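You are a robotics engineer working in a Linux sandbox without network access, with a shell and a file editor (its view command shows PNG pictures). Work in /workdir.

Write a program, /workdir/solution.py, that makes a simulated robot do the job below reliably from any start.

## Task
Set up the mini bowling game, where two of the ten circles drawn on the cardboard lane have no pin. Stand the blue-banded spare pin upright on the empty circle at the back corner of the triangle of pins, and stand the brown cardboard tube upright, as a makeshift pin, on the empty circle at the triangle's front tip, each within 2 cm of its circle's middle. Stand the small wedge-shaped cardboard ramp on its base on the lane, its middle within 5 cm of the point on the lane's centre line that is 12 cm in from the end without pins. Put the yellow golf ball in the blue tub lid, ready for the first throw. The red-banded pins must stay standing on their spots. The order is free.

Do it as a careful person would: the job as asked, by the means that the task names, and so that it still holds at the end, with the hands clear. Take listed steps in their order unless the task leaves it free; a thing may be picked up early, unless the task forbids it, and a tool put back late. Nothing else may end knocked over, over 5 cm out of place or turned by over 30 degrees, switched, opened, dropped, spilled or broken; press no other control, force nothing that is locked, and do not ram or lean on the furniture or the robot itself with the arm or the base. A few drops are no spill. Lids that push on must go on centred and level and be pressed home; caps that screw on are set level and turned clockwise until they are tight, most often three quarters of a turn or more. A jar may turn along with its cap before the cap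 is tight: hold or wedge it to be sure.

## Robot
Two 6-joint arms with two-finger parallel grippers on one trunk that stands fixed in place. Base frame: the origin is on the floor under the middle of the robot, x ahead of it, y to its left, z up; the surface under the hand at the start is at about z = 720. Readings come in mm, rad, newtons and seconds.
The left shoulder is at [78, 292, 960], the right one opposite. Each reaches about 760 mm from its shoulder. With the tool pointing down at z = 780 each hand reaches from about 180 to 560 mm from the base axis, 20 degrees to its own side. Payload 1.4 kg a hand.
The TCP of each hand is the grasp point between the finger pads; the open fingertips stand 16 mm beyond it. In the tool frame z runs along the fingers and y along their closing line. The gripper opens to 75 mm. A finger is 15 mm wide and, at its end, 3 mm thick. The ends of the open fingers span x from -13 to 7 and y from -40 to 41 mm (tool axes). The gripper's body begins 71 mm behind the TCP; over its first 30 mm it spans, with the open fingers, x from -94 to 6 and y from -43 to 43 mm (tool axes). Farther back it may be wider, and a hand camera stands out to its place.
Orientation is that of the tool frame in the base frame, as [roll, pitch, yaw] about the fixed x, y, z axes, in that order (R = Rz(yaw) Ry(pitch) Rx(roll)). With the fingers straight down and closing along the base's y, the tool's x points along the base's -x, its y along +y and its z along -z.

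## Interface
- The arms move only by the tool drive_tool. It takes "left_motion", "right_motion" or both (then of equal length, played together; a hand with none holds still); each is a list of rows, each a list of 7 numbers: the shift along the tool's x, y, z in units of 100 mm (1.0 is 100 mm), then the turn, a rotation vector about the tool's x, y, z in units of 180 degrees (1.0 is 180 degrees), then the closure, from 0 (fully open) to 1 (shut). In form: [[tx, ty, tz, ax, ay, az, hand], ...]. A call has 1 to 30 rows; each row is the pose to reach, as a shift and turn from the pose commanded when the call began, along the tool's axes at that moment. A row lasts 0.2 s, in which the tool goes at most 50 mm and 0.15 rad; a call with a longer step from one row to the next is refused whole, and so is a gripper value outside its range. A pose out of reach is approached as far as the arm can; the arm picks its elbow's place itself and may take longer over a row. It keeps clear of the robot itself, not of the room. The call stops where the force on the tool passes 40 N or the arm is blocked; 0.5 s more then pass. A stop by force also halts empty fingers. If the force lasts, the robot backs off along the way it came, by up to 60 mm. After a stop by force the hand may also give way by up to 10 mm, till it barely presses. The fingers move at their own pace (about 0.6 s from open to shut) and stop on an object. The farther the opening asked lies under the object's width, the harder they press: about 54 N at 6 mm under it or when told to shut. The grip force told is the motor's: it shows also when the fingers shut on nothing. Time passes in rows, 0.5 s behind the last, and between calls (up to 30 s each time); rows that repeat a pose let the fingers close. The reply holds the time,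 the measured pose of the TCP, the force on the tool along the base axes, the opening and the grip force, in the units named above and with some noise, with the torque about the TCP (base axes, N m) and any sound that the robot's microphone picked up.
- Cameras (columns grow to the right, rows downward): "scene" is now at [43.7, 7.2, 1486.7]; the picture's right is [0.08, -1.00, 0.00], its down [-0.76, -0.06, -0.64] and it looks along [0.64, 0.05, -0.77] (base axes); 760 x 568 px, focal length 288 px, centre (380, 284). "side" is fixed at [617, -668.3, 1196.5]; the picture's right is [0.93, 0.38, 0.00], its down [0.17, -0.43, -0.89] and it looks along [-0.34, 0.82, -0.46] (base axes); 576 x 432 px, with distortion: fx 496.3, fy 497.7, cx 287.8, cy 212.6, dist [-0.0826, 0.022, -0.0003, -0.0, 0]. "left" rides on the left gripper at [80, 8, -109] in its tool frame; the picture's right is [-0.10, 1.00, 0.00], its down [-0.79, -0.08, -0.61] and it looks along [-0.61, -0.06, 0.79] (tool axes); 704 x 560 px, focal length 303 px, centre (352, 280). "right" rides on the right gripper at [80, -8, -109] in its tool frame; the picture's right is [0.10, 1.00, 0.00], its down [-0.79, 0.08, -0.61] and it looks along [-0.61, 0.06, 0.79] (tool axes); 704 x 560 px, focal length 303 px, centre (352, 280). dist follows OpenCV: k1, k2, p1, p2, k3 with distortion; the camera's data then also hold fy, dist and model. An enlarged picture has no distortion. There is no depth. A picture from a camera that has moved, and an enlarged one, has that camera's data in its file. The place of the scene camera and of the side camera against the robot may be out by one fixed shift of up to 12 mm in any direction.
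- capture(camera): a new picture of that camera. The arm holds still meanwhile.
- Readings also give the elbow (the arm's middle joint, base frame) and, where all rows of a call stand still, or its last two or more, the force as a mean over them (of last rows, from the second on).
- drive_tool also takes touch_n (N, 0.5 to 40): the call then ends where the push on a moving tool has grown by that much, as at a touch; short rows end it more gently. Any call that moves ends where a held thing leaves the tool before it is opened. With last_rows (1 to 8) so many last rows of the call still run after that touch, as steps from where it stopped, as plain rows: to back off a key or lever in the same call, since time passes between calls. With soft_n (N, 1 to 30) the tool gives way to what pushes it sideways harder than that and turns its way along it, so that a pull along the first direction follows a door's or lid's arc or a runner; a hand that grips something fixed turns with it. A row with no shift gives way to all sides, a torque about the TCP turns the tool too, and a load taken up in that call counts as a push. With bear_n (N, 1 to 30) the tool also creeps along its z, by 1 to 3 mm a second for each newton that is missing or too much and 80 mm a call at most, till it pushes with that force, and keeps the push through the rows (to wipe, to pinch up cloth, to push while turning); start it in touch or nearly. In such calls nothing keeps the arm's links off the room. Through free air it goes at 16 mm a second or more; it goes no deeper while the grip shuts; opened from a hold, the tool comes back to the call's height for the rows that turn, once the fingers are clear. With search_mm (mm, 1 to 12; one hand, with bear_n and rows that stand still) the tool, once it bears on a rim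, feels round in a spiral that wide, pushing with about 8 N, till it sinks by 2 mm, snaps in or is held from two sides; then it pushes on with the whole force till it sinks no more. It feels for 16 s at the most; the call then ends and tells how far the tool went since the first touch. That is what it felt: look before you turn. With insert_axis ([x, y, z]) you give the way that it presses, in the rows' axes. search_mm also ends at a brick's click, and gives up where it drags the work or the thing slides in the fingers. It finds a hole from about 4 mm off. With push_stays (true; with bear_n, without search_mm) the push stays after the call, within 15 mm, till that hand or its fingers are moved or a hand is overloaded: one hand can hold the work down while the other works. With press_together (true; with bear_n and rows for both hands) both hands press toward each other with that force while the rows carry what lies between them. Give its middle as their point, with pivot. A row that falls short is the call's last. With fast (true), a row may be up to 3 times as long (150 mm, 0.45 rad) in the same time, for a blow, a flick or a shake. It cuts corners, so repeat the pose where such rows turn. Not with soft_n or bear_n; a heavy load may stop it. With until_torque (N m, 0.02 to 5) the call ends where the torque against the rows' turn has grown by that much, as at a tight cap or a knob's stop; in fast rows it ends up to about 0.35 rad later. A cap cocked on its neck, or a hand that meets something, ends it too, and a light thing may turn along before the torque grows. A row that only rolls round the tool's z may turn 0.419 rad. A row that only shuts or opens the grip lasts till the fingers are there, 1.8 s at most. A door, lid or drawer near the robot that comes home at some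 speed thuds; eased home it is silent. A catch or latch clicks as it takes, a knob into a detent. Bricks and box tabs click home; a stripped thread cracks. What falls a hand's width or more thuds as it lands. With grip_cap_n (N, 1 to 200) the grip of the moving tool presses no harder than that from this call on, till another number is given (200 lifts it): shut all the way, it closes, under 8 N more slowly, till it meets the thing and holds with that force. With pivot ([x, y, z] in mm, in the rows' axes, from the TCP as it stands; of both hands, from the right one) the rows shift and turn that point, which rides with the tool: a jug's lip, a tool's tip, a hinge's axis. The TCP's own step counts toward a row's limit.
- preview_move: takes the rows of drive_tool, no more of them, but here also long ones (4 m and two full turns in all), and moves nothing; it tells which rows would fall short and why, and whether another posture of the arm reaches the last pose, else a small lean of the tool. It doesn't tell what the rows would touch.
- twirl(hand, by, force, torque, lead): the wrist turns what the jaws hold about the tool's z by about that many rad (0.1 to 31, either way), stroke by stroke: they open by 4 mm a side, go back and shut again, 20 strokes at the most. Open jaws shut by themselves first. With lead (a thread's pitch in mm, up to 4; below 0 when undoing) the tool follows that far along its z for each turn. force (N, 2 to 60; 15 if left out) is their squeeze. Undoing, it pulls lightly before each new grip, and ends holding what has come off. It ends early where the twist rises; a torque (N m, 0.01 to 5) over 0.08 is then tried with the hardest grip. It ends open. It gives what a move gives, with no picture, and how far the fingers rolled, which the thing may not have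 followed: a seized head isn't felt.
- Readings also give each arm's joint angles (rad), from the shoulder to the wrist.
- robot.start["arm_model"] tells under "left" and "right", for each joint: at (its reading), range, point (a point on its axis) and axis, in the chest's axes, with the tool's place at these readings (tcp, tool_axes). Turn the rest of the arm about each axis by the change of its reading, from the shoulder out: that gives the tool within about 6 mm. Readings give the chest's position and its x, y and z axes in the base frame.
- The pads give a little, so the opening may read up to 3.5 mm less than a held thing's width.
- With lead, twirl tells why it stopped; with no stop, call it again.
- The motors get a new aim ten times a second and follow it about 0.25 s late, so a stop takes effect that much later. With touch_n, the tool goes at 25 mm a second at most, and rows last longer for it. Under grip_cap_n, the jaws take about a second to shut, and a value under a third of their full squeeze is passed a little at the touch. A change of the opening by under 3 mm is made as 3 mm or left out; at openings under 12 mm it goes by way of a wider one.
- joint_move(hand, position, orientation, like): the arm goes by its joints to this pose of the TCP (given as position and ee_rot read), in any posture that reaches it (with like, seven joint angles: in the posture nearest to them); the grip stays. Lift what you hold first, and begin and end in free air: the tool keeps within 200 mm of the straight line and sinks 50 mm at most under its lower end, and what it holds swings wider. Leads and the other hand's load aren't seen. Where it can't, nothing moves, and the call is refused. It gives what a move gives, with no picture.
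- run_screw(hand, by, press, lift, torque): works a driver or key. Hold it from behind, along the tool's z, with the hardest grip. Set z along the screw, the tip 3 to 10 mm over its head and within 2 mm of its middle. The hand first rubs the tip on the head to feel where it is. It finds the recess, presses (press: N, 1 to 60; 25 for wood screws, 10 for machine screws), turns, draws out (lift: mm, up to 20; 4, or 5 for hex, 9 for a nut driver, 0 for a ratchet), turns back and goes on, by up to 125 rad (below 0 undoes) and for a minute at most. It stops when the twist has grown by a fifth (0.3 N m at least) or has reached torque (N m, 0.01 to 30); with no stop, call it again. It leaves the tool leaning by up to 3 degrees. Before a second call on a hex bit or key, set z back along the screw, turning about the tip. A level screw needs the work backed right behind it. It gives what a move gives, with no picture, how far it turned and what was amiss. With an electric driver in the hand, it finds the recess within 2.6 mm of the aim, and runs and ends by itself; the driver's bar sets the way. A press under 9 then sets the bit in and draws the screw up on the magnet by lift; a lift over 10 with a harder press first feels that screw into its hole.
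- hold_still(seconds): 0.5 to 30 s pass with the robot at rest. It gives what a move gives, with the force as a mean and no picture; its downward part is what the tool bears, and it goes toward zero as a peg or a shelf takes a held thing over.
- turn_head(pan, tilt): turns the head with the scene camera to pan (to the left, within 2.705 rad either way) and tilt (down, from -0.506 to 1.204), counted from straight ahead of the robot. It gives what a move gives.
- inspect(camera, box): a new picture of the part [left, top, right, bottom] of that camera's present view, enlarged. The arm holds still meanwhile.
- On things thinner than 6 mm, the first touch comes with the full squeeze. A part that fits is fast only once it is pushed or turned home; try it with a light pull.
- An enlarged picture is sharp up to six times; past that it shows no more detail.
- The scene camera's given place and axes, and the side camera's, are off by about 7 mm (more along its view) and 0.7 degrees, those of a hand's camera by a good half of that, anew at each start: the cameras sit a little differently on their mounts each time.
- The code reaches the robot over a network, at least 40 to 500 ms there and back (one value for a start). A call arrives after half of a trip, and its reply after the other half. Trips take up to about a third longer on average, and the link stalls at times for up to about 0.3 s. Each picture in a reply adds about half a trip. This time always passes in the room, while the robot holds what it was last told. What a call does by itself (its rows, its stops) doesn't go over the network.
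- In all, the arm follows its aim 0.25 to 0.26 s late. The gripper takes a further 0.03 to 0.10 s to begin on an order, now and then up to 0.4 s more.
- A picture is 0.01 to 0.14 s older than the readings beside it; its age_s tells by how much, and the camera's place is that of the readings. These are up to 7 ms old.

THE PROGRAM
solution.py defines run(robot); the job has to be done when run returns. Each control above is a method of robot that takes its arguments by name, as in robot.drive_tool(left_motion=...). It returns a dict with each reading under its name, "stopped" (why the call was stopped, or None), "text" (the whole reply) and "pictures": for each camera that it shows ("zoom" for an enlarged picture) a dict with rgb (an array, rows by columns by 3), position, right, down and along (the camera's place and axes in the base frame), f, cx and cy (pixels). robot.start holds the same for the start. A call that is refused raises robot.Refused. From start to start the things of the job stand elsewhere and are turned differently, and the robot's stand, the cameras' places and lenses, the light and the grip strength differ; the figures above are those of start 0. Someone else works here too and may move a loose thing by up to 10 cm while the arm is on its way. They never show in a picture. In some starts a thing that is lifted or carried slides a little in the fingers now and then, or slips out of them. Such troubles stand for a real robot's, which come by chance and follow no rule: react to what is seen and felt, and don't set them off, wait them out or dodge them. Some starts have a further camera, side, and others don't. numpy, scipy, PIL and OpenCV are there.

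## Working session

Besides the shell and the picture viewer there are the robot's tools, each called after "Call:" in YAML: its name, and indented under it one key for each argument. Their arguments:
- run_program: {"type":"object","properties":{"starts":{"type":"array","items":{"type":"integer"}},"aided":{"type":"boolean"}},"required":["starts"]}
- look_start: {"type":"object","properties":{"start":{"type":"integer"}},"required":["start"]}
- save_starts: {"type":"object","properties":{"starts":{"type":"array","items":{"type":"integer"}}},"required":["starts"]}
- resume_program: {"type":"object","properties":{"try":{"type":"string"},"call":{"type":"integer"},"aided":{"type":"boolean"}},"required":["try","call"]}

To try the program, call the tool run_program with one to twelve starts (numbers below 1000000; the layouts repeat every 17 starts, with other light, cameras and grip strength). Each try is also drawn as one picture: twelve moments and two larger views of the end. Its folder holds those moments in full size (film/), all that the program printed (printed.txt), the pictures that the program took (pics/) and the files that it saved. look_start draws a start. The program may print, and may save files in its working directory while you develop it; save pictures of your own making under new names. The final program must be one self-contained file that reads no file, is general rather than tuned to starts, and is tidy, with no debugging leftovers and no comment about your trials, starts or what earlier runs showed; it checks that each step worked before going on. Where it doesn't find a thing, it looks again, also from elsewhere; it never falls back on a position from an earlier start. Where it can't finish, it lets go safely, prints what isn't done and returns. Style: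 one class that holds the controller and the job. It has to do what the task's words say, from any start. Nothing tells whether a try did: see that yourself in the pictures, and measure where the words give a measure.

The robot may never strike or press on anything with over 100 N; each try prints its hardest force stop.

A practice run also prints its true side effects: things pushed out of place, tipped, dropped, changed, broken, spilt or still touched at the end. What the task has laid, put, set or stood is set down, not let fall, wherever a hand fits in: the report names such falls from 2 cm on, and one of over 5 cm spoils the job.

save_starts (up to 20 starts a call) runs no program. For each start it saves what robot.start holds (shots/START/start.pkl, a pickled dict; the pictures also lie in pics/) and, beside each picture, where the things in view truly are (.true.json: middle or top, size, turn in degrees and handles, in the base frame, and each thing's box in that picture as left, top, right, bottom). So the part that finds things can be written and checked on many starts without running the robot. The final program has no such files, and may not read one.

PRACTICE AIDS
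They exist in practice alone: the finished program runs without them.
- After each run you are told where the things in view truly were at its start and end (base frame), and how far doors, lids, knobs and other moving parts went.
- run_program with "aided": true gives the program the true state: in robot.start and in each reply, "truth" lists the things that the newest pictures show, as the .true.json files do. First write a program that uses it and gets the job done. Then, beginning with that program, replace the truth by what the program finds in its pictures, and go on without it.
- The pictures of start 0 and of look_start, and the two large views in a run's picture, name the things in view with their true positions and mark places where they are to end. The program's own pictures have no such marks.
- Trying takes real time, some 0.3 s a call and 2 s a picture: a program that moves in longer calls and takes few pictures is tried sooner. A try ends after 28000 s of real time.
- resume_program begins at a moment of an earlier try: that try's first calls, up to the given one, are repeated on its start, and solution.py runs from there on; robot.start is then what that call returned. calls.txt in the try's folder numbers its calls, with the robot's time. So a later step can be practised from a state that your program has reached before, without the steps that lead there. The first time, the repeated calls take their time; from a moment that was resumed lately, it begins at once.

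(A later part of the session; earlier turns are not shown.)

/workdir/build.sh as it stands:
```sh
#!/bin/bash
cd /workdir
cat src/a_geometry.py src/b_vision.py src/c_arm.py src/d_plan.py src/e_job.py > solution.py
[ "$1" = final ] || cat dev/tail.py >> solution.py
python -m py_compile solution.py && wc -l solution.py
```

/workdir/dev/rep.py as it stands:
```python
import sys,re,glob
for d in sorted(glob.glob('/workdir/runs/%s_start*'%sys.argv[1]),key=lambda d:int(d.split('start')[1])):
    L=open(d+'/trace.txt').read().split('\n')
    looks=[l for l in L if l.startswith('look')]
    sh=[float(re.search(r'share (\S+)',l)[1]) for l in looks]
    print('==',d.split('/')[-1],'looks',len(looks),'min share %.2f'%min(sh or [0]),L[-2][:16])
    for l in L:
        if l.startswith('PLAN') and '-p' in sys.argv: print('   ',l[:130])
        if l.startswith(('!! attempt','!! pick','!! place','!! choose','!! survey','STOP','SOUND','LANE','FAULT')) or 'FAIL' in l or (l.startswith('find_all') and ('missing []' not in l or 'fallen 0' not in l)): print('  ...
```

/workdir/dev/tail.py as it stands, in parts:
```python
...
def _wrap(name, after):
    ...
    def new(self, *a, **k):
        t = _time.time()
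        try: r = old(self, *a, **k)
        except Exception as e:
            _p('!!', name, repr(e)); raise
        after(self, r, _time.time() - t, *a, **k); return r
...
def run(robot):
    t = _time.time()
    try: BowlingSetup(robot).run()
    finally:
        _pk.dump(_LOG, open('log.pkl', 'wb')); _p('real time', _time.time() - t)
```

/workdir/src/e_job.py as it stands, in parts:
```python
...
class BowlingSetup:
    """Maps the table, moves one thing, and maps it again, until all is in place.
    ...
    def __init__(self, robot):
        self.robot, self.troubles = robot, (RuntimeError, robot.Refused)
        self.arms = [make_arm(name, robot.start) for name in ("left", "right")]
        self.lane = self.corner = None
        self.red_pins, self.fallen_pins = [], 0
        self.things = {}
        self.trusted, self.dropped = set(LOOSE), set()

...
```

Call:
run_program:
  starts: [1036,2001,2002,2003,2004,2005,2006,2007,2008,2009,2010,2011]

```text
start 1036: the program ran to its end; ended at 377 s after 183 calls; force stops 0; side effects: none; picture: runs/018_start1036/film.png
truly, at the start (base frame, mm): blue-banded spare pin middle [410.0, 306.0, 762.0], turned -41.0 degrees; left corner spot top [596.0, 347.0, 723.0], turned 90.0 degrees; cardboard tube middle [398.0, 200.0, 770.0], turned -80.0 degrees; front pin spot top [663.0, 230.0, 723.0], turned 90.0 degrees; small trial ramp middle [496.0, 53.0, 770.0], turned 82.0 degrees; head of the lane top [663.0, 37.0, 723.0], turned 90.0 degrees; golf ball middle [409.0, 60.0, 741.0], turned -79.0 degrees; blue tub lid top [341.0, -100.0, 724.0], turned 178.0 degrees; tub lid middle [341.0, -100.0, 729.0], turned 178.0 degrees; golf ball middle [370.0, -200.0, 741.0], turned 90.0 degrees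; bowling pin middle [618.0, 308.0, 766.0], turned -70.0 degrees; bowling pin middle [640.0, 269.0, 766.0], turned 170.0 degrees; bowling pin middle [641.0, 347.0, 766.0], turned 50.0 degrees; bowling pin middle [663.0, 308.0, 766.0], turned -110.0 degrees; tapered cardboard offcut middle [641.0, -115.0, 722.0], turned 170.0 degrees
truly, at the end (base frame, mm): blue-banded spare pin middle [597.0, 351.0, 766.0], turned -41.0 degrees; left corner spot top [596.0, 347.0, 723.0], turned 90.0 degrees; cardboard tube middle [665.0, 221.0, 773.0], turned -80.0 degrees; front pin spot top [663.0, 230.0, 723.0], turned 90.0 degrees; small trial ramp middle [665.0, 45.0, 774.0], turned 60.0 degrees; head of the lane top [663.0, 37.0, 723.0], turned 90.0 degrees; golf ball middle [338.0, -101.0, 745.0], turned -39.0 degrees; blue tub lid top [341.0, -100.0, 724.0], turned 178.0 degrees; golf ball middle [370.0, -200.0, 741.0], turned 90.0 degrees; tub lid middle [341.0, -100.0, 729.0], turned 178.0 degrees
The bowling game is set up.

start 2001: the program ran to its end; ended at 436 s after 186 calls; force stops 0; side effects: none; picture: runs/018_start2001/film.png
truly, at the start (base frame, mm): blue-banded spare pin middle [327.0, 322.0, 762.0], turned 169.0 degrees; cardboard tube middle [311.0, 218.0, 770.0], turned 58.0 degrees; front pin spot top [563.0, 230.0, 723.0], turned 90.0 degrees; small trial ramp middle [380.0, -30.0, 770.0], turned 90.0 degrees; head of the lane top [563.0, 37.0, 723.0], turned 90.0 degrees; golf ball middle [356.0, 143.0, 741.0], turned 54.0 degrees; blue tub lid top [257.0, -64.0, 724.0], turned 65.0 degrees; tub lid middle [257.0, -64.0, 729.0], turned 65.0 degrees; golf ball middle [270.0, -200.0, 741.0], turned 90.0 degrees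; bowling pin middle [518.0, 308.0, 766.0], turned -70.0 degrees; tapered cardboard offcut middle [541.0, -114.0, 722.0], turned 170.0 degrees; bowling pin middle [540.0, 269.0, 766.0], turned 170.0 degrees; bowling pin middle [540.0, 347.0, 766.0], turned 50.0 degrees; bowling pin middle [563.0, 308.0, 766.0], turned -110.0 degrees; bowling pin middle [585.0, 269.0, 766.0], turned 130.0 degrees; bowling lane middle [563.0, 170.0, 772.0], turned 90.0 degrees
truly, at the end (base frame, mm): blue-banded spare pin middle [495.0, 352.0, 766.0], turned 157.0 degrees; cardboard tube middle [561.0, 222.0, 773.0], turned 18.0 degrees; front pin spot top [563.0, 230.0, 723.0], turned 90.0 degrees; small trial ramp middle [565.0, 50.0, 774.0], turned 80.0 degrees; head of the lane top [563.0, 37.0, 723.0], turned 90.0 degrees; golf ball middle [256.0, -63.0, 745.0], turned 24.0 degrees; blue tub lid top [257.0, -64.0, 724.0], turned 65.0 degrees; golf ball middle [270.0, -200.0, 741.0], turned 90.0 degrees; tub lid middle [257.0, -64.0, 729.0], turned 65.0 degrees; bowling pin middle [518.0, 308.0, 766.0], turned -70.0 degrees; bowling pin middle [540.0, 347.0, 766.0], turned 50.0 degrees; bowling pin middle [540.0, 269.0, 766.0], turned 170.0 degrees
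The bowling game is set up.

start 2002: the program ran to its end; ended at 392 s after 187 calls; force stops 0; side effects: none; picture: runs/018_start2002/film.png
truly, at the start (base frame, mm): blue-banded spare pin middle [429.0, 324.0, 762.0], turned 146.0 degrees; cardboard tube middle [448.0, 246.0, 770.0], turned 48.0 degrees; front pin spot top [663.0, 230.0, 723.0], turned 90.0 degrees; small trial ramp middle [506.0, -103.0, 770.0], turned -94.0 degrees; head of the lane top [663.0, 37.0, 723.0], turned 90.0 degrees; golf ball middle [316.0, 192.0, 741.0], turned 87.0 degrees; blue tub lid top [344.0, -26.0, 724.0], turned 103.0 degrees; tub lid middle [344.0, -26.0, 729.0], turned 103.0 degrees; golf ball middle [370.0, -200.0, 741.0], turned 90.0 degrees; bowling pin middle [618.0, 308.0, 766.0], turned -70.0 degrees; tapered cardboard offcut middle [641.0, -114.0, 722.0], turned 170.0 degrees; bowling pin middle [640.0, 269.0, 766.0], turned 170.0 degrees; bowling pin middle [640.0, 347.0, 766.0], turned 50.0 degrees
truly, at the end (base frame, mm): blue-banded spare pin middle [600.0, 352.0, 766.0], turned 146.0 degrees; cardboard tube middle [664.0, 223.0, 773.0], turned 38.0 degrees; front pin spot top [663.0, 230.0, 723.0], turned 90.0 degrees; small trial ramp middle [665.0, 46.0, 774.0], turned -60.0 degrees; head of the lane top [663.0, 37.0, 723.0], turned 90.0 degrees; golf ball middle [342.0, -25.0, 745.0], turned 87.0 degrees; blue tub lid top [344.0, -26.0, 724.0], turned 103.0 degrees; golf ball middle [370.0, -200.0, 741.0], turned 90.0 degrees; tub lid middle [344.0, -26.0, 729.0], turned 103.0 degrees
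The bowling game is set up.

start 2003: the program ran to its end; ended at 458 s after 190 calls; force stops 0; side effects: none; picture: runs/018_start2003/film.png
truly, at the start (base frame, mm): blue-banded spare pin middle [385.0, 273.0, 762.0], turned 165.0 degrees; cardboard tube middle [392.0, 185.0, 770.0], turned 15.0 degrees; front pin spot top [613.0, 180.0, 723.0], turned 90.0 degrees; small trial ramp middle [430.0, -80.0, 770.0], turned 90.0 degrees; head of the lane top [613.0, -13.0, 723.0], turned 90.0 degrees; golf ball middle [314.0, 148.0, 741.0], turned 32.0 degrees; blue tub lid top [319.0, -10.0, 724.0], turned 75.0 degrees; tub lid middle [319.0, -10.0, 729.0], turned 75.0 degrees; golf ball middle [320.0, -250.0, 741.0], turned 90.0 degrees; bowling pin middle [568.0, 258.0, 766.0], turned -70.0 degrees; bowling pin middle [590.0, 219.0, 766.0], turned 170.0 degrees; bowling pin middle [591.0, 297.0, 766.0], turned 50.0 degrees; bowling pin middle [613.0, 258.0, 766.0], turned -110.0 degrees; bowling pin middle [636.0, 219.0, 766.0], turned 130.0 degrees; bowling lane middle [613.0, 120.0, 772.0], turned 90.0 degrees; bowling pin middle [636.0, 297.0, 766.0], turned 10.0 degrees
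truly, at the end (base frame, mm): blue-banded spare pin middle [545.0, 303.0, 766.0], turned 169.0 degrees; cardboard tube middle [615.0, 172.0, 773.0], turned 16.0 degrees; front pin spot top [613.0, 180.0, 723.0], turned 90.0 degrees; small trial ramp middle [614.0, -5.0, 774.0], turned 70.0 degrees; head of the lane top [613.0, -13.0, 723.0], turned 90.0 degrees; golf ball middle [317.0, -10.0, 745.0], turned 32.0 degrees; blue tub lid top [319.0, -10.0, 724.0], turned 75.0 degrees; golf ball middle [320.0, -250.0, 741.0], turned 90.0 degrees
The bowling game is set up.

start 2004: the program ran to its end; ended at 380 s after 191 calls; force stops 0; side effects: none; picture: runs/018_start2004/film.png
truly, at the start (base frame, mm): blue-banded spare pin middle [335.0, 274.0, 762.0], turned 107.0 degrees; left corner spot top [495.0, 297.0, 723.0], turned 90.0 degrees; cardboard tube middle [316.0, 151.0, 770.0], turned 134.0 degrees; front pin spot top [563.0, 180.0, 723.0], turned 90.0 degrees; small trial ramp middle [404.0, -173.0, 770.0], turned 91.0 degrees; head of the lane top [563.0, -13.0, 723.0], turned 90.0 degrees; golf ball middle [231.0, 134.0, 741.0], turned 167.0 degrees; blue tub lid top [247.0, -132.0, 724.0], turned -114.0 degrees; bowling pin middle [518.0, 258.0, 766.0], turned -70.0 degrees; bowling pin middle [540.0, 219.0, 766.0], turned 170.0 degrees; tub lid middle [247.0, -132.0, 729.0], turned -114.0 degrees; bowling pin middle [540.0, 297.0, 766.0], turned 50.0 degrees; bowling pin middle [563.0, 258.0, 766.0], turned -110.0 degrees; bowling pin middle [585.0, 219.0, 766.0], turned 130.0 degrees; golf ball middle [270.0, -250.0, 741.0], turned 90.0 degrees; bowling pin middle [585.0, 297.0, 766.0], turned 10.0 degrees
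truly, at the end (base frame, mm): blue-banded spare pin middle [495.0, 299.0, 766.0], turned 129.0 degrees; left corner spot top [495.0, 297.0, 723.0], turned 90.0 degrees; cardboard tube middle [563.0, 173.0, 773.0], turned 104.0 degrees; front pin spot top [563.0, 180.0, 723.0], turned 90.0 degrees; small trial ramp middle [563.0, -5.0, 774.0], turned 90.0 degrees; head of the lane top [563.0, -13.0, 723.0], turned 90.0 degrees; golf ball middle [247.0, -133.0, 745.0], turned -123.0 degrees; blue tub lid top [247.0, -132.0, 724.0], turned -114.0 degrees; golf ball middle [270.0, -250.0, 741.0], turned 90.0 degrees; tub lid middle [247.0, -132.0, 729.0], turned -114.0 degrees; bowling pin middle [518.0, 258.0, 766.0], turned -70.0 degrees; bowling pin middle [540.0, 297.0, 766.0], turned 50.0 degrees; bowling pin middle [540.0, 219.0, 766.0], turned 170.0 degrees
The bowling game is set up.

start 2005: the program ran to its end; ended at 373 s after 180 calls; force stops 0; side effects: none; picture: runs/018_start2005/film.png
truly, at the start (base frame, mm): blue-banded spare pin middle [410.0, 306.0, 762.0], turned -41.0 degrees; left corner spot top [595.0, 347.0, 723.0], turned 90.0 degrees; cardboard tube middle [398.0, 200.0, 770.0], turned -80.0 degrees; front pin spot top [663.0, 230.0, 723.0], turned 90.0 degrees; small trial ramp middle [496.0, 53.0, 770.0], turned 82.0 degrees; head of the lane top [663.0, 37.0, 723.0], turned 90.0 degrees; golf ball middle [409.0, 60.0, 741.0], turned -79.0 degrees; blue tub lid top [341.0, -100.0, 724.0], turned 178.0 degrees; tub lid middle [341.0, -100.0, 729.0], turned 178.0 degrees; golf ball middle [370.0, -200.0, 741.0], turned 90.0 degrees; bowling pin middle [618.0, 308.0, 766.0], turned -70.0 degrees;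 tapered cardboard offcut middle [641.0, -114.0, 722.0], turned 170.0 degrees; bowling pin middle [640.0, 269.0, 766.0], turned 170.0 degrees
truly, at the end (base frame, mm): blue-banded spare pin middle [599.0, 352.0, 766.0], turned -39.0 degrees; left corner spot top [595.0, 347.0, 723.0], turned 90.0 degrees; cardboard tube middle [663.0, 222.0, 773.0], turned -80.0 degrees; front pin spot top [663.0, 230.0, 723.0], turned 90.0 degrees; small trial ramp middle [667.0, 44.0, 774.0], turned 59.0 degrees; head of the lane top [663.0, 37.0, 723.0], turned 90.0 degrees; golf ball middle [341.0, -101.0, 745.0], turned -49.0 degrees; blue tub lid top [341.0, -100.0, 724.0], turned 178.0 degrees; golf ball middle [370.0, -200.0, 741.0], turned 90.0 degrees; tub lid middle [341.0, -100.0, 729.0], turned 178.0 degrees
The bowling game is set up.

start 2006: the program ran to its end; ended at 373 s after 184 calls; force stops 0; side effects: none; picture: runs/018_start2006/film.png
truly, at the start (base frame, mm): blue-banded spare pin middle [392.0, 268.0, 762.0], turned 108.0 degrees; cardboard tube middle [400.0, 176.0, 770.0], turned 13.0 degrees; front pin spot top [613.0, 180.0, 723.0], turned 90.0 degrees; small trial ramp middle [430.0, -80.0, 770.0], turned 90.0 degrees; head of the lane top [613.0, -13.0, 723.0], turned 90.0 degrees; golf ball middle [293.0, 181.0, 741.0], turned 108.0 degrees; blue tub lid top [325.0, -93.0, 724.0], turned 1.0 degrees; tub lid middle [325.0, -93.0, 729.0], turned 1.0 degrees; golf ball middle [320.0, -250.0, 741.0], turned 90.0 degrees; bowling pin middle [568.0, 258.0, 766.0], turned -70.0 degrees; bowling pin middle [590.0, 219.0, 766.0], turned 170.0 degrees; bowling pin middle [590.0, 297.0, 766.0], turned 50.0 degrees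; bowling pin middle [613.0, 258.0, 766.0], turned -110.0 degrees; bowling pin middle [635.0, 219.0, 766.0], turned 130.0 degrees; bowling lane middle [613.0, 120.0, 772.0], turned 90.0 degrees; bowling pin middle [635.0, 297.0, 766.0], turned 10.0 degrees
truly, at the end (base frame, mm): blue-banded spare pin middle [546.0, 301.0, 766.0], turned 97.0 degrees; cardboard tube middle [615.0, 173.0, 773.0], turned 24.0 degrees; front pin spot top [613.0, 180.0, 723.0], turned 90.0 degrees; small trial ramp middle [616.0, -5.0, 774.0], turned 70.0 degrees; head of the lane top [613.0, -13.0, 723.0], turned 90.0 degrees; golf ball middle [325.0, -93.0, 745.0], turned 148.0 degrees; blue tub lid top [325.0, -93.0, 724.0], turned 1.0 degrees; golf ball middle [320.0, -250.0, 741.0], turned 90.0 degrees; tub lid middle [325.0, -93.0, 729.0], turned 1.0 degrees
The bowling game is set up.

start 2007: the program ran to its end; ended at 376 s after 185 calls; force stops 0; side effects: none; picture: runs/018_start2007/film.png
truly, at the start (base frame, mm): blue-banded spare pin middle [367.0, 243.0, 762.0], turned 81.0 degrees; cardboard tube middle [364.0, 159.0, 770.0], turned 15.0 degrees; front pin spot top [613.0, 180.0, 723.0], turned 90.0 degrees; small trial ramp middle [447.0, -70.0, 770.0], turned -86.0 degrees; head of the lane top [613.0, -13.0, 723.0], turned 90.0 degrees; golf ball middle [355.0, 42.0, 741.0], turned 90.0 degrees; blue tub lid top [338.0, -148.0, 724.0], turned -4.0 degrees; tub lid middle [338.0, -148.0, 729.0], turned -4.0 degrees; golf ball middle [320.0, -250.0, 741.0], turned 90.0 degrees; bowling pin middle [568.0, 258.0, 766.0], turned -70.0 degrees; bowling pin middle [590.0, 297.0, 766.0], turned 50.0 degrees; bowling pin middle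 [590.0, 219.0, 766.0], turned 170.0 degrees; bowling pin middle [613.0, 258.0, 766.0], turned -110.0 degrees; bowling pin middle [635.0, 297.0, 766.0], turned 10.0 degrees; bowling pin middle [635.0, 219.0, 766.0], turned 130.0 degrees; bowling lane middle [613.0, 120.0, 772.0], turned 90.0 degrees
truly, at the end (base frame, mm): blue-banded spare pin middle [548.0, 303.0, 766.0], turned 81.0 degrees; cardboard tube middle [613.0, 171.0, 773.0], turned 23.0 degrees; front pin spot top [613.0, 180.0, 723.0], turned 90.0 degrees; small trial ramp middle [615.0, -4.0, 774.0], turned -69.0 degrees; head of the lane top [613.0, -13.0, 723.0], turned 90.0 degrees; golf ball middle [336.0, -150.0, 745.0], turned 89.0 degrees; blue tub lid top [338.0, -148.0, 724.0], turned -4.0 degrees; golf ball middle [320.0, -250.0, 741.0], turned 90.0 degrees; tub lid middle [338.0, -148.0, 729.0], turned -4.0 degrees
The bowling game is set up.

start 2008: the program ran to its end; ended at 393 s after 183 calls; force stops 0; side effects: none; picture: runs/018_start2008/film.png
truly, at the start (base frame, mm): blue-banded spare pin middle [345.0, 248.0, 762.0], turned -106.0 degrees; cardboard tube middle [354.0, 154.0, 770.0], turned 109.0 degrees; front pin spot top [563.0, 180.0, 723.0], turned 90.0 degrees; small trial ramp middle [395.0, -109.0, 770.0], turned -98.0 degrees; head of the lane top [563.0, -13.0, 723.0], turned 90.0 degrees; golf ball middle [377.0, 67.0, 741.0], turned 140.0 degrees; blue tub lid top [225.0, -84.0, 724.0], turned 88.0 degrees; tub lid middle [225.0, -84.0, 729.0], turned 88.0 degrees; golf ball middle [270.0, -250.0, 741.0], turned 90.0 degrees; bowling pin middle [518.0, 258.0, 766.0], turned -70.0 degrees; bowling pin middle [540.0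, 219.0, 766.0], turned 170.0 degrees; tapered cardboard offcut middle [541.0, -165.0, 722.0], turned 170.0 degrees; bowling pin middle [541.0, 297.0, 766.0], turned 50.0 degrees; bowling pin middle [563.0, 258.0, 766.0], turned -110.0 degrees; bowling pin middle [586.0, 219.0, 766.0], turned 130.0 degrees; bowling lane middle [563.0, 120.0, 772.0], turned 90.0 degrees
truly, at the end (base frame, mm): blue-banded spare pin middle [499.0, 300.0, 766.0], turned -116.0 degrees; cardboard tube middle [563.0, 172.0, 773.0], turned 60.0 degrees; front pin spot top [563.0, 180.0, 723.0], turned 90.0 degrees; small trial ramp middle [562.0, -4.0, 774.0], turned -70.0 degrees; head of the lane top [563.0, -13.0, 723.0], turned 90.0 degrees; golf ball middle [225.0, -83.0, 745.0], turned 70.0 degrees; blue tub lid top [225.0, -84.0, 724.0], turned 88.0 degrees; golf ball middle [270.0, -250.0, 741.0], turned 90.0 degrees; tub lid middle [225.0, -84.0, 729.0], turned 88.0 degrees; bowling pin middle [518.0, 258.0, 766.0], turned -70.0 degrees; bowling pin middle [541.0, 297.0, 766.0], turned 50.0 degrees
The bowling game is set up.

start 2009: the program ran to its end; ended at 358 s after 184 calls; force stops 0; side effects: none; picture: runs/018_start2009/film.png
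truly, at the start (base frame, mm): blue-banded spare pin middle [345.0, 272.0, 762.0], turned 33.0 degrees; left corner spot top [496.0, 297.0, 723.0], turned 90.0 degrees; cardboard tube middle [341.0, 196.0, 770.0], turned 73.0 degrees; front pin spot top [563.0, 180.0, 723.0], turned 90.0 degrees; small trial ramp middle [392.0, -46.0, 770.0], turned 104.0 degrees; head of the lane top [563.0, -13.0, 723.0], turned 90.0 degrees; golf ball middle [224.0, 127.0, 741.0], turned 65.0 degrees; blue tub lid top [246.0, -90.0, 724.0], turned 125.0 degrees; tub lid middle [246.0, -90.0, 729.0], turned 125.0 degrees; bowling pin middle [518.0, 258.0, 766.0], turned -70.0 degrees; bowling pin middle [541.0, 297.0, 766.0], turned 50.0 degrees; bowling pin middle [540.0, 219.0, 766.0], turned 170.0 degrees; bowling pin middle [563.0, 258.0, 766.0], turned -110.0 degrees; bowling pin middle [586.0, 297.0, 766.0], turned 10.0 degrees; bowling pin middle [586.0, 219.0, 766.0], turned 130.0 degrees; golf ball middle [270.0, -250.0, 741.0], turned 90.0 degrees
truly, at the end (base frame, mm): blue-banded spare pin middle [496.0, 302.0, 766.0], turned 44.0 degrees; left corner spot top [496.0, 297.0, 723.0], turned 90.0 degrees; cardboard tube middle [564.0, 171.0, 773.0], turned 17.0 degrees; front pin spot top [563.0, 180.0, 723.0], turned 90.0 degrees; small trial ramp middle [564.0, -2.0, 774.0], turned 80.0 degrees; head of the lane top [563.0, -13.0, 723.0], turned 90.0 degrees; golf ball middle [245.0, -91.0, 745.0], turned 115.0 degrees; blue tub lid top [246.0, -90.0, 724.0], turned 125.0 degrees; golf ball middle [270.0, -250.0, 741.0], turned 90.0 degrees; tub lid middle [246.0, -90.0, 729.0], turned 125.0 degrees; bowling pin middle [518.0, 258.0, 766.0], turned -70.0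 degrees; bowling pin middle [541.0, 297.0, 766.0], turned 50.0 degrees
The bowling game is set up.

start 2010: the program ran to its end; ended at 380 s after 185 calls; force stops 0; side effects: none; picture: runs/018_start2010/film.png
truly, at the start (base frame, mm): blue-banded spare pin middle [378.0, 255.0, 762.0], turned 88.0 degrees; cardboard tube middle [387.0, 194.0, 770.0], turned -65.0 degrees; front pin spot top [613.0, 180.0, 723.0], turned 90.0 degrees; small trial ramp middle [439.0, -52.0, 770.0], turned 81.0 degrees; head of the lane top [613.0, -13.0, 723.0], turned 90.0 degrees; golf ball middle [311.0, 115.0, 741.0], turned 69.0 degrees; blue tub lid top [283.0, -112.0, 724.0], turned -94.0 degrees; tub lid middle [283.0, -112.0, 729.0], turned -94.0 degrees; bowling pin middle [568.0, 258.0, 766.0], turned -70.0 degrees; bowling pin middle [590.0, 219.0, 766.0], turned 170.0 degrees; bowling pin middle [590.0, 297.0, 766.0], turned 50.0 degrees; golf ball middle [320.0, -250.0, 741.0], turned 90.0 degrees; bowling pin middle [613.0, 258.0, 766.0], turned -110.0 degrees; bowling lane middle [613.0, 120.0, 772.0], turned 90.0 degrees; bowling pin middle [635.0, 219.0, 766.0], turned 130.0 degrees; bowling pin middle [635.0, 297.0, 766.0], turned 10.0 degrees
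truly, at the end (base frame, mm): blue-banded spare pin middle [546.0, 302.0, 766.0], turned 79.0 degrees; cardboard tube middle [615.0, 171.0, 773.0], turned -24.0 degrees; front pin spot top [613.0, 180.0, 723.0], turned 90.0 degrees; small trial ramp middle [618.0, -7.0, 774.0], turned 70.0 degrees; head of the lane top [613.0, -13.0, 723.0], turned 90.0 degrees; golf ball middle [282.0, -114.0, 745.0], turned 38.0 degrees; blue tub lid top [283.0, -112.0, 724.0], turned -94.0 degrees; golf ball middle [320.0, -250.0, 741.0], turned 90.0 degrees; tub lid middle [283.0, -112.0, 729.0], turned -94.0 degrees
The bowling game is set up.

start 2011: the program ran to its end; ended at 412 s after 216 calls; force stops 0; side effects: none; picture: runs/018_start2011/film.png
truly, at the start (base frame, mm): blue-banded spare pin middle [361.0, 267.0, 762.0], turned 65.0 degrees; cardboard tube middle [343.0, 185.0, 770.0], turned -25.0 degrees; front pin spot top [563.0, 180.0, 723.0], turned 90.0 degrees; small trial ramp middle [399.0, 15.0, 770.0], turned 82.0 degrees; head of the lane top [563.0, -13.0, 723.0], turned 90.0 degrees; golf ball middle [213.0, 89.0, 741.0], turned -173.0 degrees; blue tub lid top [243.0, -144.0, 724.0], turned -87.0 degrees; tub lid middle [243.0, -144.0, 729.0], turned -87.0 degrees; golf ball middle [270.0, -250.0, 741.0], turned 90.0 degrees; bowling pin middle [518.0, 258.0, 766.0], turned -70.0 degrees; bowling pin middle [540.0, 297.0, 766.0], turned 50.0 degrees; bowling pin middle [540.0, 219.0, 766.0], turned 170.0 degrees; bowling pin middle [563.0, 258.0, 766.0], turned -110.0 degrees; bowling pin middle [585.0, 297.0, 766.0], turned 10.0 degrees; bowling pin middle [585.0, 219.0, 766.0], turned 130.0 degrees; bowling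 pin middle [608.0, 258.0, 766.0], turned -150.0 degrees
truly, at the end (base frame, mm): blue-banded spare pin middle [496.0, 302.0, 766.0], turned 63.0 degrees; left corner spot top [496.0, 297.0, 723.0], turned 90.0 degrees; cardboard tube middle [563.0, 172.0, 773.0], turned -77.0 degrees; front pin spot top [563.0, 180.0, 723.0], turned 90.0 degrees; small trial ramp middle [564.0, -7.0, 774.0], turned 79.0 degrees; head of the lane top [563.0, -13.0, 723.0], turned 90.0 degrees; golf ball middle [243.0, -143.0, 745.0], turned -144.0 degrees; blue tub lid top [243.0, -144.0, 724.0], turned -87.0 degrees; golf ball middle [270.0, -250.0, 741.0], turned 90.0 degrees; tub lid middle [243.0, -144.0, 729.0], turned -87.0 degrees; bowling pin middle [518.0, 258.0, 766.0], turned -70.0 degrees; bowling pin middle [541.0, 297.0, 766.0], turned 50.0 degrees; bowling pin middle [541.0, 219.0, 766.0], turned 170.0 degrees
The bowling game is set up.
```

Call:
resume_program:
  try: "017_start1036"
  call: 17

```text
start 1036: the program crashed; ended at 66 s after 0 calls; force stops 0; side effects: none; picture: runs/019_start1036/film.png
truly, at the start (base frame, mm): blue-banded spare pin middle [410.0, 306.0, 762.0], turned -41.0 degrees; left corner spot top [596.0, 347.0, 723.0], turned 90.0 degrees; cardboard tube middle [398.0, 200.0, 770.0], turned -80.0 degrees; front pin spot top [663.0, 230.0, 723.0], turned 90.0 degrees; small trial ramp middle [496.0, 53.0, 770.0], turned 82.0 degrees; head of the lane top [663.0, 37.0, 723.0], turned 90.0 degrees; golf ball middle [409.0, 60.0, 741.0], turned -79.0 degrees; blue tub lid top [341.0, -100.0, 724.0], turned 178.0 degrees; tub lid middle [341.0, -100.0, 729.0], turned 178.0 degrees; golf ball middle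 [370.0, -200.0, 741.0], turned 90.0 degrees; bowling pin middle [618.0, 308.0, 766.0], turned -70.0 degrees; bowling pin middle [640.0, 269.0, 766.0], turned 170.0 degrees; bowling pin middle [641.0, 347.0, 766.0], turned 50.0 degrees; bowling pin middle [663.0, 308.0, 766.0], turned -110.0 degrees; tapered cardboard offcut middle [641.0, -115.0, 722.0], turned 170.0 degrees
truly, at the end (base frame, mm): blue-banded spare pin middle [410.0, 306.0, 762.0], turned -41.0 degrees; left corner spot top [596.0, 347.0, 723.0], turned 90.0 degrees; cardboard tube middle [398.0, 200.0, 770.0], turned -80.0 degrees; front pin spot top [663.0, 230.0, 723.0], turned 90.0 degrees; small trial ramp middle [454.0, -10.0, 770.0], turned 82.0 degrees; head of the lane top [663.0, 37.0, 723.0], turned 90.0 degrees; golf ball middle [409.0, 60.0, 741.0], turned -79.0 degrees; blue tub lid top [341.0, -100.0, 724.0], turned 178.0 degrees; golf ball middle [370.0, -200.0, 741.0], turned 90.0 degrees; tub lid middle [341.0, -100.0, 729.0], turned 178.0 degrees
Traceback (most recent call last):
  File "solution.py", line 1699, in run
    try: BowlingSetup(robot).run()
         ~~~~~~~~~~~~^^^^^^^
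  File "solution.py", line 1135, in __init__
    self.arms = [make_arm(name, robot.start) for name in ("left", "right")]
                 ~~~~~~~~^^^^^^^^^^^^^^^^^^^
  File "solution.py", line 739, in make_arm
    arm.mount = inv(forward(arm, joints)[0]) @ camera_pose(start["pictures"][name])
                                                           ~~~~~~~~~~~~~~~~~^^^^^^
KeyError: 'left'
```

```bash
cd /workdir; python dev/rep.py 018 | cut -c1-110 | grep -v find_all; wc -l dev/t17_a.txt; grep -E 'FAIL|NONE|ASIDE|Error' dev/t17_a.txt
```

```text
== 018_start1036 looks 53 min share 0.84 real time 1170.6
== 018_start2001 looks 52 min share 0.81 real time 1207.9
== 018_start2002 looks 54 min share 0.86 real time 1137.2
== 018_start2003 looks 54 min share 0.86 real time 1210.3
== 018_start2004 looks 53 min share 0.86 real time 1058.4
== 018_start2005 looks 53 min share 0.84 real time 1117.2
== 018_start2006 looks 55 min share 0.85 real time 1159.0
== 018_start2007 looks 53 min share 0.77 real time 1135.7
== 018_start2008 looks 53 min share 0.85 real time 1137.9
== 018_start2009 looks 54 min share 0.79 real time 1101.7
== 018_start2010 looks 54 min share 0.00 real time 1165.1
    look 51 right FAIL share 0.00 at [307.9 109.3 754.1] corr [0. 0. 0.] [0. 0. 0.] ball:1.00/208 | held [306.
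    look 52 right FAIL share 0.12 at [308.1 108.4 786.1] corr [0. 0. 0.] [0. 0. 0.] ball:1.00/204 | held [307.
== 018_start2011 looks 56 min share 0.79 real time 1165.3
24 dev/t17_a.txt
```

```bash
cd /workdir && python - <<'E'
import sys
sys.path.insert(0,'dev'); from sub import sub
sub('dev/tail.py',[("    t = _time.time()\n    try: BowlingSetup(robot).run()","    t = _time.time()\n    for n in ('left', 'right'):\n        if n not in robot.start['pictures']: robot.start['pictures'][n] = robot.capture(camera=n)['pictures'][n]\n    try: BowlingSetup(robot).run()")])
E
./build.sh
```

```text
1703 solution.py
```

Call:
resume_program:
  try: "017_start1036"
  call: 43

```text
start 1036: the program ran to its end; ended at 545 s after 187 calls; force stops 0; side effects: none; picture: runs/020_start1036/film.png
truly, at the start (base frame, mm): blue-banded spare pin middle [410.0, 306.0, 762.0], turned -41.0 degrees; left corner spot top [596.0, 347.0, 723.0], turned 90.0 degrees; cardboard tube middle [398.0, 200.0, 770.0], turned -80.0 degrees; front pin spot top [663.0, 230.0, 723.0], turned 90.0 degrees; small trial ramp middle [496.0, 53.0, 770.0], turned 82.0 degrees; head of the lane top [663.0, 37.0, 723.0], turned 90.0 degrees; golf ball middle [409.0, 60.0, 741.0], turned -79.0 degrees; blue tub lid top [341.0, -100.0, 724.0], turned 178.0 degrees; tub lid middle [341.0, -100.0, 729.0], turned 178.0 degrees; golf ball middle [370.0, -200.0, 741.0], turned 90.0 degrees; bowling pin middle [618.0, 308.0, 766.0], turned -70.0 degrees; bowling pin middle [640.0, 269.0, 766.0], turned 170.0 degrees; bowling pin middle [641.0, 347.0, 766.0], turned 50.0 degrees; bowling pin middle [663.0, 308.0, 766.0], turned -110.0 degrees; tapered cardboard offcut middle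 [641.0, -115.0, 722.0], turned 170.0 degrees
truly, at the end (base frame, mm): blue-banded spare pin middle [597.0, 352.0, 766.0], turned -40.0 degrees; left corner spot top [596.0, 347.0, 723.0], turned 90.0 degrees; cardboard tube middle [665.0, 220.0, 773.0], turned -81.0 degrees; front pin spot top [663.0, 230.0, 723.0], turned 90.0 degrees; small trial ramp middle [661.0, 47.0, 774.0], turned 60.0 degrees; head of the lane top [663.0, 37.0, 723.0], turned 90.0 degrees; golf ball middle [340.0, -102.0, 745.0], turned -39.0 degrees; blue tub lid top [341.0, -100.0, 724.0], turned 178.0 degrees; golf ball middle [370.0, -200.0, 741.0], turned 90.0 degrees; tub lid middle [341.0, -100.0, 729.0], turned 178.0 degrees
The bowling game is set up.
```

```bash
cd /workdir && sed -n 1,26p runs/020_start1036/trace.txt | cut -c1-230; wc -l dev/t17_a.txt; grep -E 'FAIL|NONE|ASIDE|Error' dev/t17_a.txt; ps aux | grep t17 | head -3
```

```text
find_all 1 missing [] red 0.81 fallen 0 lane [662.1 171.  720. ] y90 l0 0.90; ramp [446.6 -10.5 719.3] y81 l0 0.89; tube [396.6 201.  720.5] y0 l0 0.99; lid [335.9 -94.7 719.5] y-0 l0 0.84; ball [407.8  60.7 719.9] y0 l0 1.00; pin
PLAN ramp right [435.1 -85.8 785.4] h81 t44 -> [-125.    0.    3.] h50 t44 merit 29.1 z 902.0 26s
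  follow right 15 [ 380.3 -119.7  950.1] miss [0.3 0.3 0.1] [ 0.2 -0.3 -0.2] F [-7.2 -3.7 -2.9] w 74.8 t 199.8
look 2 right ok share 0.87 at [ 379.5 -117.8  953. ] corr [-0.9  2.   2.9] [-2.1 -2.6  1.9] lane:0.99/850 ramp:0.83/1066 tube:0.98/428 lid:0.54/440 ball:1.00/140 pin:0.82/186 white ball:1.00/180 1.6s
opening right 75 -> 74.8
  follow right 17 [431.8 -88.5 871.3] miss [-3.3 -2.6 -3.8] [-0.6  0.3 -0.3] F [-0.7  0.9  1.2] w 74.8 t 206.0
look 3 right ok share 0.87 at [432.2 -88.8 867.1] corr [ 0.4 -0.3 -4.2] [-2.4  0.8  0.9] lane:0.94/2115 ramp:0.90/1285 tube:0.99/295 lid:0.32/334 ball:1.00/85 pin:0.84/90 | dtarget [-0.2 -0.1  0.2] 2.4s
  follow right 3 [434.  -87.8 840. ] miss [-1.1 -1.9 -0.5] [-0.2  0.4 -0.1] F [-0.1  0.2  2.4] w 74.8 t 209.0
look 4 right ok share 0.87 at [433.7 -87.2 839.9] corr [-0.3  0.6 -0. ] [ 0.  -0.   0.1] lane:0.95/2017 ramp:0.89/1345 tube:0.93/287 lid:0.39/349 ball:1.00/50 pin:0.70/75 | dtarget [ 0.4 -0.1  0.1] 1.8s
  follow right 4 [434.3 -86.4 805.1] miss [-1.  -0.4 -0.5] [ 0.1  0.1 -0.1] F [ 0.4 -1.1  1.9] w 74.8 t 211.9
look 5 right ok share 0.88 at [435.  -86.6 805.2] corr [ 0.7 -0.2  0.1] [ 0.  -0.  -0.2] lane:0.95/1801 ramp:0.86/1187 tube:1.00/204 lid:0.61/448 pin:0.89/67 | dtarget [ 0.5 -1.3  0.2] 1.7s
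  follow right 2 [433.8 -86.7 784.8] miss [-1.4  0.5 -1. ] [-0.   0.1  0.2] F [-0.8 -0.5  2.6] w 74.8 t 214.2
look 6 right ok share 0.88 at [433.8 -87.3 785.8] corr [ 0.  -0.6  1. ] [ 0.   0.1 -0.1] lane:0.96/1490 ramp:0.83/1115 tube:1.00/63 lid:0.75/447 | dtarget [-1.1  0.1  0.3] 2.1s
opening right 0 -> 55.9
  follow right 3 [441. -88. 798.] miss [-1.2 -0.4 -2.4] [-0.4  0.4  0.4] F [-0.8  0.5 -3.5] w 55.9 t 220.6
look 7 right ok share 0.87 at [439.6 -87.4 797.8] corr [-1.4  0.6 -0.2] [-0.1  0.2  0.2] lane:0.92/1628 ramp:0.85/818 tube:1.00/80 lid:0.75/456 | held [450.  -12.4 730.2] lean 1.7 dgrip [-0.6  0.1  0.8] [ 0.1  1.  -0.1] 2.7s
ROUTE [-125.    0.    3.] h60 t45 merit 13.2 [623.5 -21.3 853.5] 5s
  follow right 5 [439.1 -87.2 857.6] miss [-0.5  0.2 -1.2] [-0.   0.1 -0.1] F [ 0.1  0.6 -2.6] w 55.9 t 226.1
look 8 right ok share 0.88 at [439.3 -87.5 858.9] corr [ 0.2 -0.3  1.3] [-0.1  0.1 -0.1] lane:0.93/1872 ramp:0.84/818 lid:0.84/316 | held [449.5 -12.4 791.4] lean 1.7 dgrip [-0.1  0.  -0.1] [-0.1 -0.2  0. ] 3.4s
  follow right 14 [622.2 -23.5 855.2] miss [-1.3 -2.2  1.7] [0.1 0.1 0.1] F [-14.6  -3.9  -0.7] w 55.9 t 234.4
look 9 right ok share 0.88 at [622.6 -26.  851.4] corr [ 0.4 -2.5 -3.8] [-0.1 -0.1 -0.3] lane:0.90/1760 ramp:0.82/818 tube:1.00/173 pin:0.77/396 | held [661.1  41.4 785.9] lean 0.1 dgrip [0.  0.1 0.1] [-0.   0.2 -0.1] 3.4s
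look 10 right ok share 0.87 at [622.8 -25.9 851.1] corr [ 0.2  0.1 -0.3] [ 0.1 -0.1  0. ] lane:0.89/1756 ramp:0.83/818 tube:1.00/171 pin:0.76/390 | held [661.3  41.6 785.5] lean 0.1 dgrip [-0.1  0.   0.1] [-0.   0.1 -0.1] 4.7s
  follow right 4 [619.6 -22.5 821.3] miss [-3.9 -1.  -2.2] [-0.2  0.3 -0.1] F [-0.6 -1.3  2.2] w 55.9 t 240.7
  follow right 1 [616.5 -22.8 813.9] miss [-7.  -1.3 -9.6] [-0.4  1.6 -0. ] F [-6.7 -3.4  0.7] w 55.9 t 241.7
  follow right 1 [617.9 -23.5 813.1] miss [ -5.6  -2.  -10.3] [-0.7  1.6 -0.2] F [-4.5 -2.   0.6] w 55.9 t 242.7
look 11 right ok share 0.90 at [617.2 -23.4 812.7] corr [-0.7  0.1 -0.4] [ 0.   0.1 -0. ] lane:0.94/1930 ramp:0.84/817 tube:0.97/166 pin:0.77/398 | held [654.   43.3 744.8] lean 2.1 dgrip [-0.2  0.1  0.4] [-0.2  0.3  0. ] 2.5s
57 dev/t17_a.txt
ok   247 3_start47 ramp->lane@[ 497. -195.] | ramp r g24,24 ASIDE | ramp l g7,24 | tube l g24,11 | pin l g24,17 | ball l g20,22 60s
agent     6652  0.0  0.0   7696  3232 ?        SN   20:18   0:00 timeout 5000 python t17.py ramp range(249,297)
```

```bash
cd /workdir && python - <<'E'
import sys
sys.path.insert(0,'dev'); from sub import sub
sub('src/e_job.py',[("self.robot, self.troubles = robot, (RuntimeError, robot.Refused)","self.robot, self.troubles = robot, (RuntimeError, ValueError, robot.Refused)")])
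import random
random.seed(5); lay=list(range(17)); random.shuffle(lay); lay=lay+lay
print([random.randrange(300,58000)*17+l for l in lay])
E
./build.sh final; awk 'length>100' solution.py | wc -l; tail -5 solution.py; sleep 540; wc -l dev/t17_a.txt; grep -E 'FAIL|NONE|ASIDE|Error' dev/t17_a.txt
```

```text
[972652, 279805, 429305, 610901, 118695, 644530, 282885, 19706, 819713, 246551, 459832, 316482, 207957, 971548, 858206, 438985, 182911, 853975, 893199, 85242, 159704, 693533, 693014, 500689, 146254, 152429, 7072, 975952, 11026, 238455, 866981, 245169, 189884, 977066]
1628 solution.py
0
            ride_along(arm)


def run(robot):
    BowlingSetup(robot).run()
89 dev/t17_a.txt
ok   247 3_start47 ramp->lane@[ 497. -195.] | ramp r g24,24 ASIDE | ramp l g7,24 | tube l g24,11 | pin l g24,17 | ball l g20,22 60s
ok   271 3_start47 ramp->lane@[ 556. -179.] | ramp r g24,24 ASIDE | ramp l g7,24 | tube l g24,11 | pin l g24,17 | ball l g20,22 34s
```

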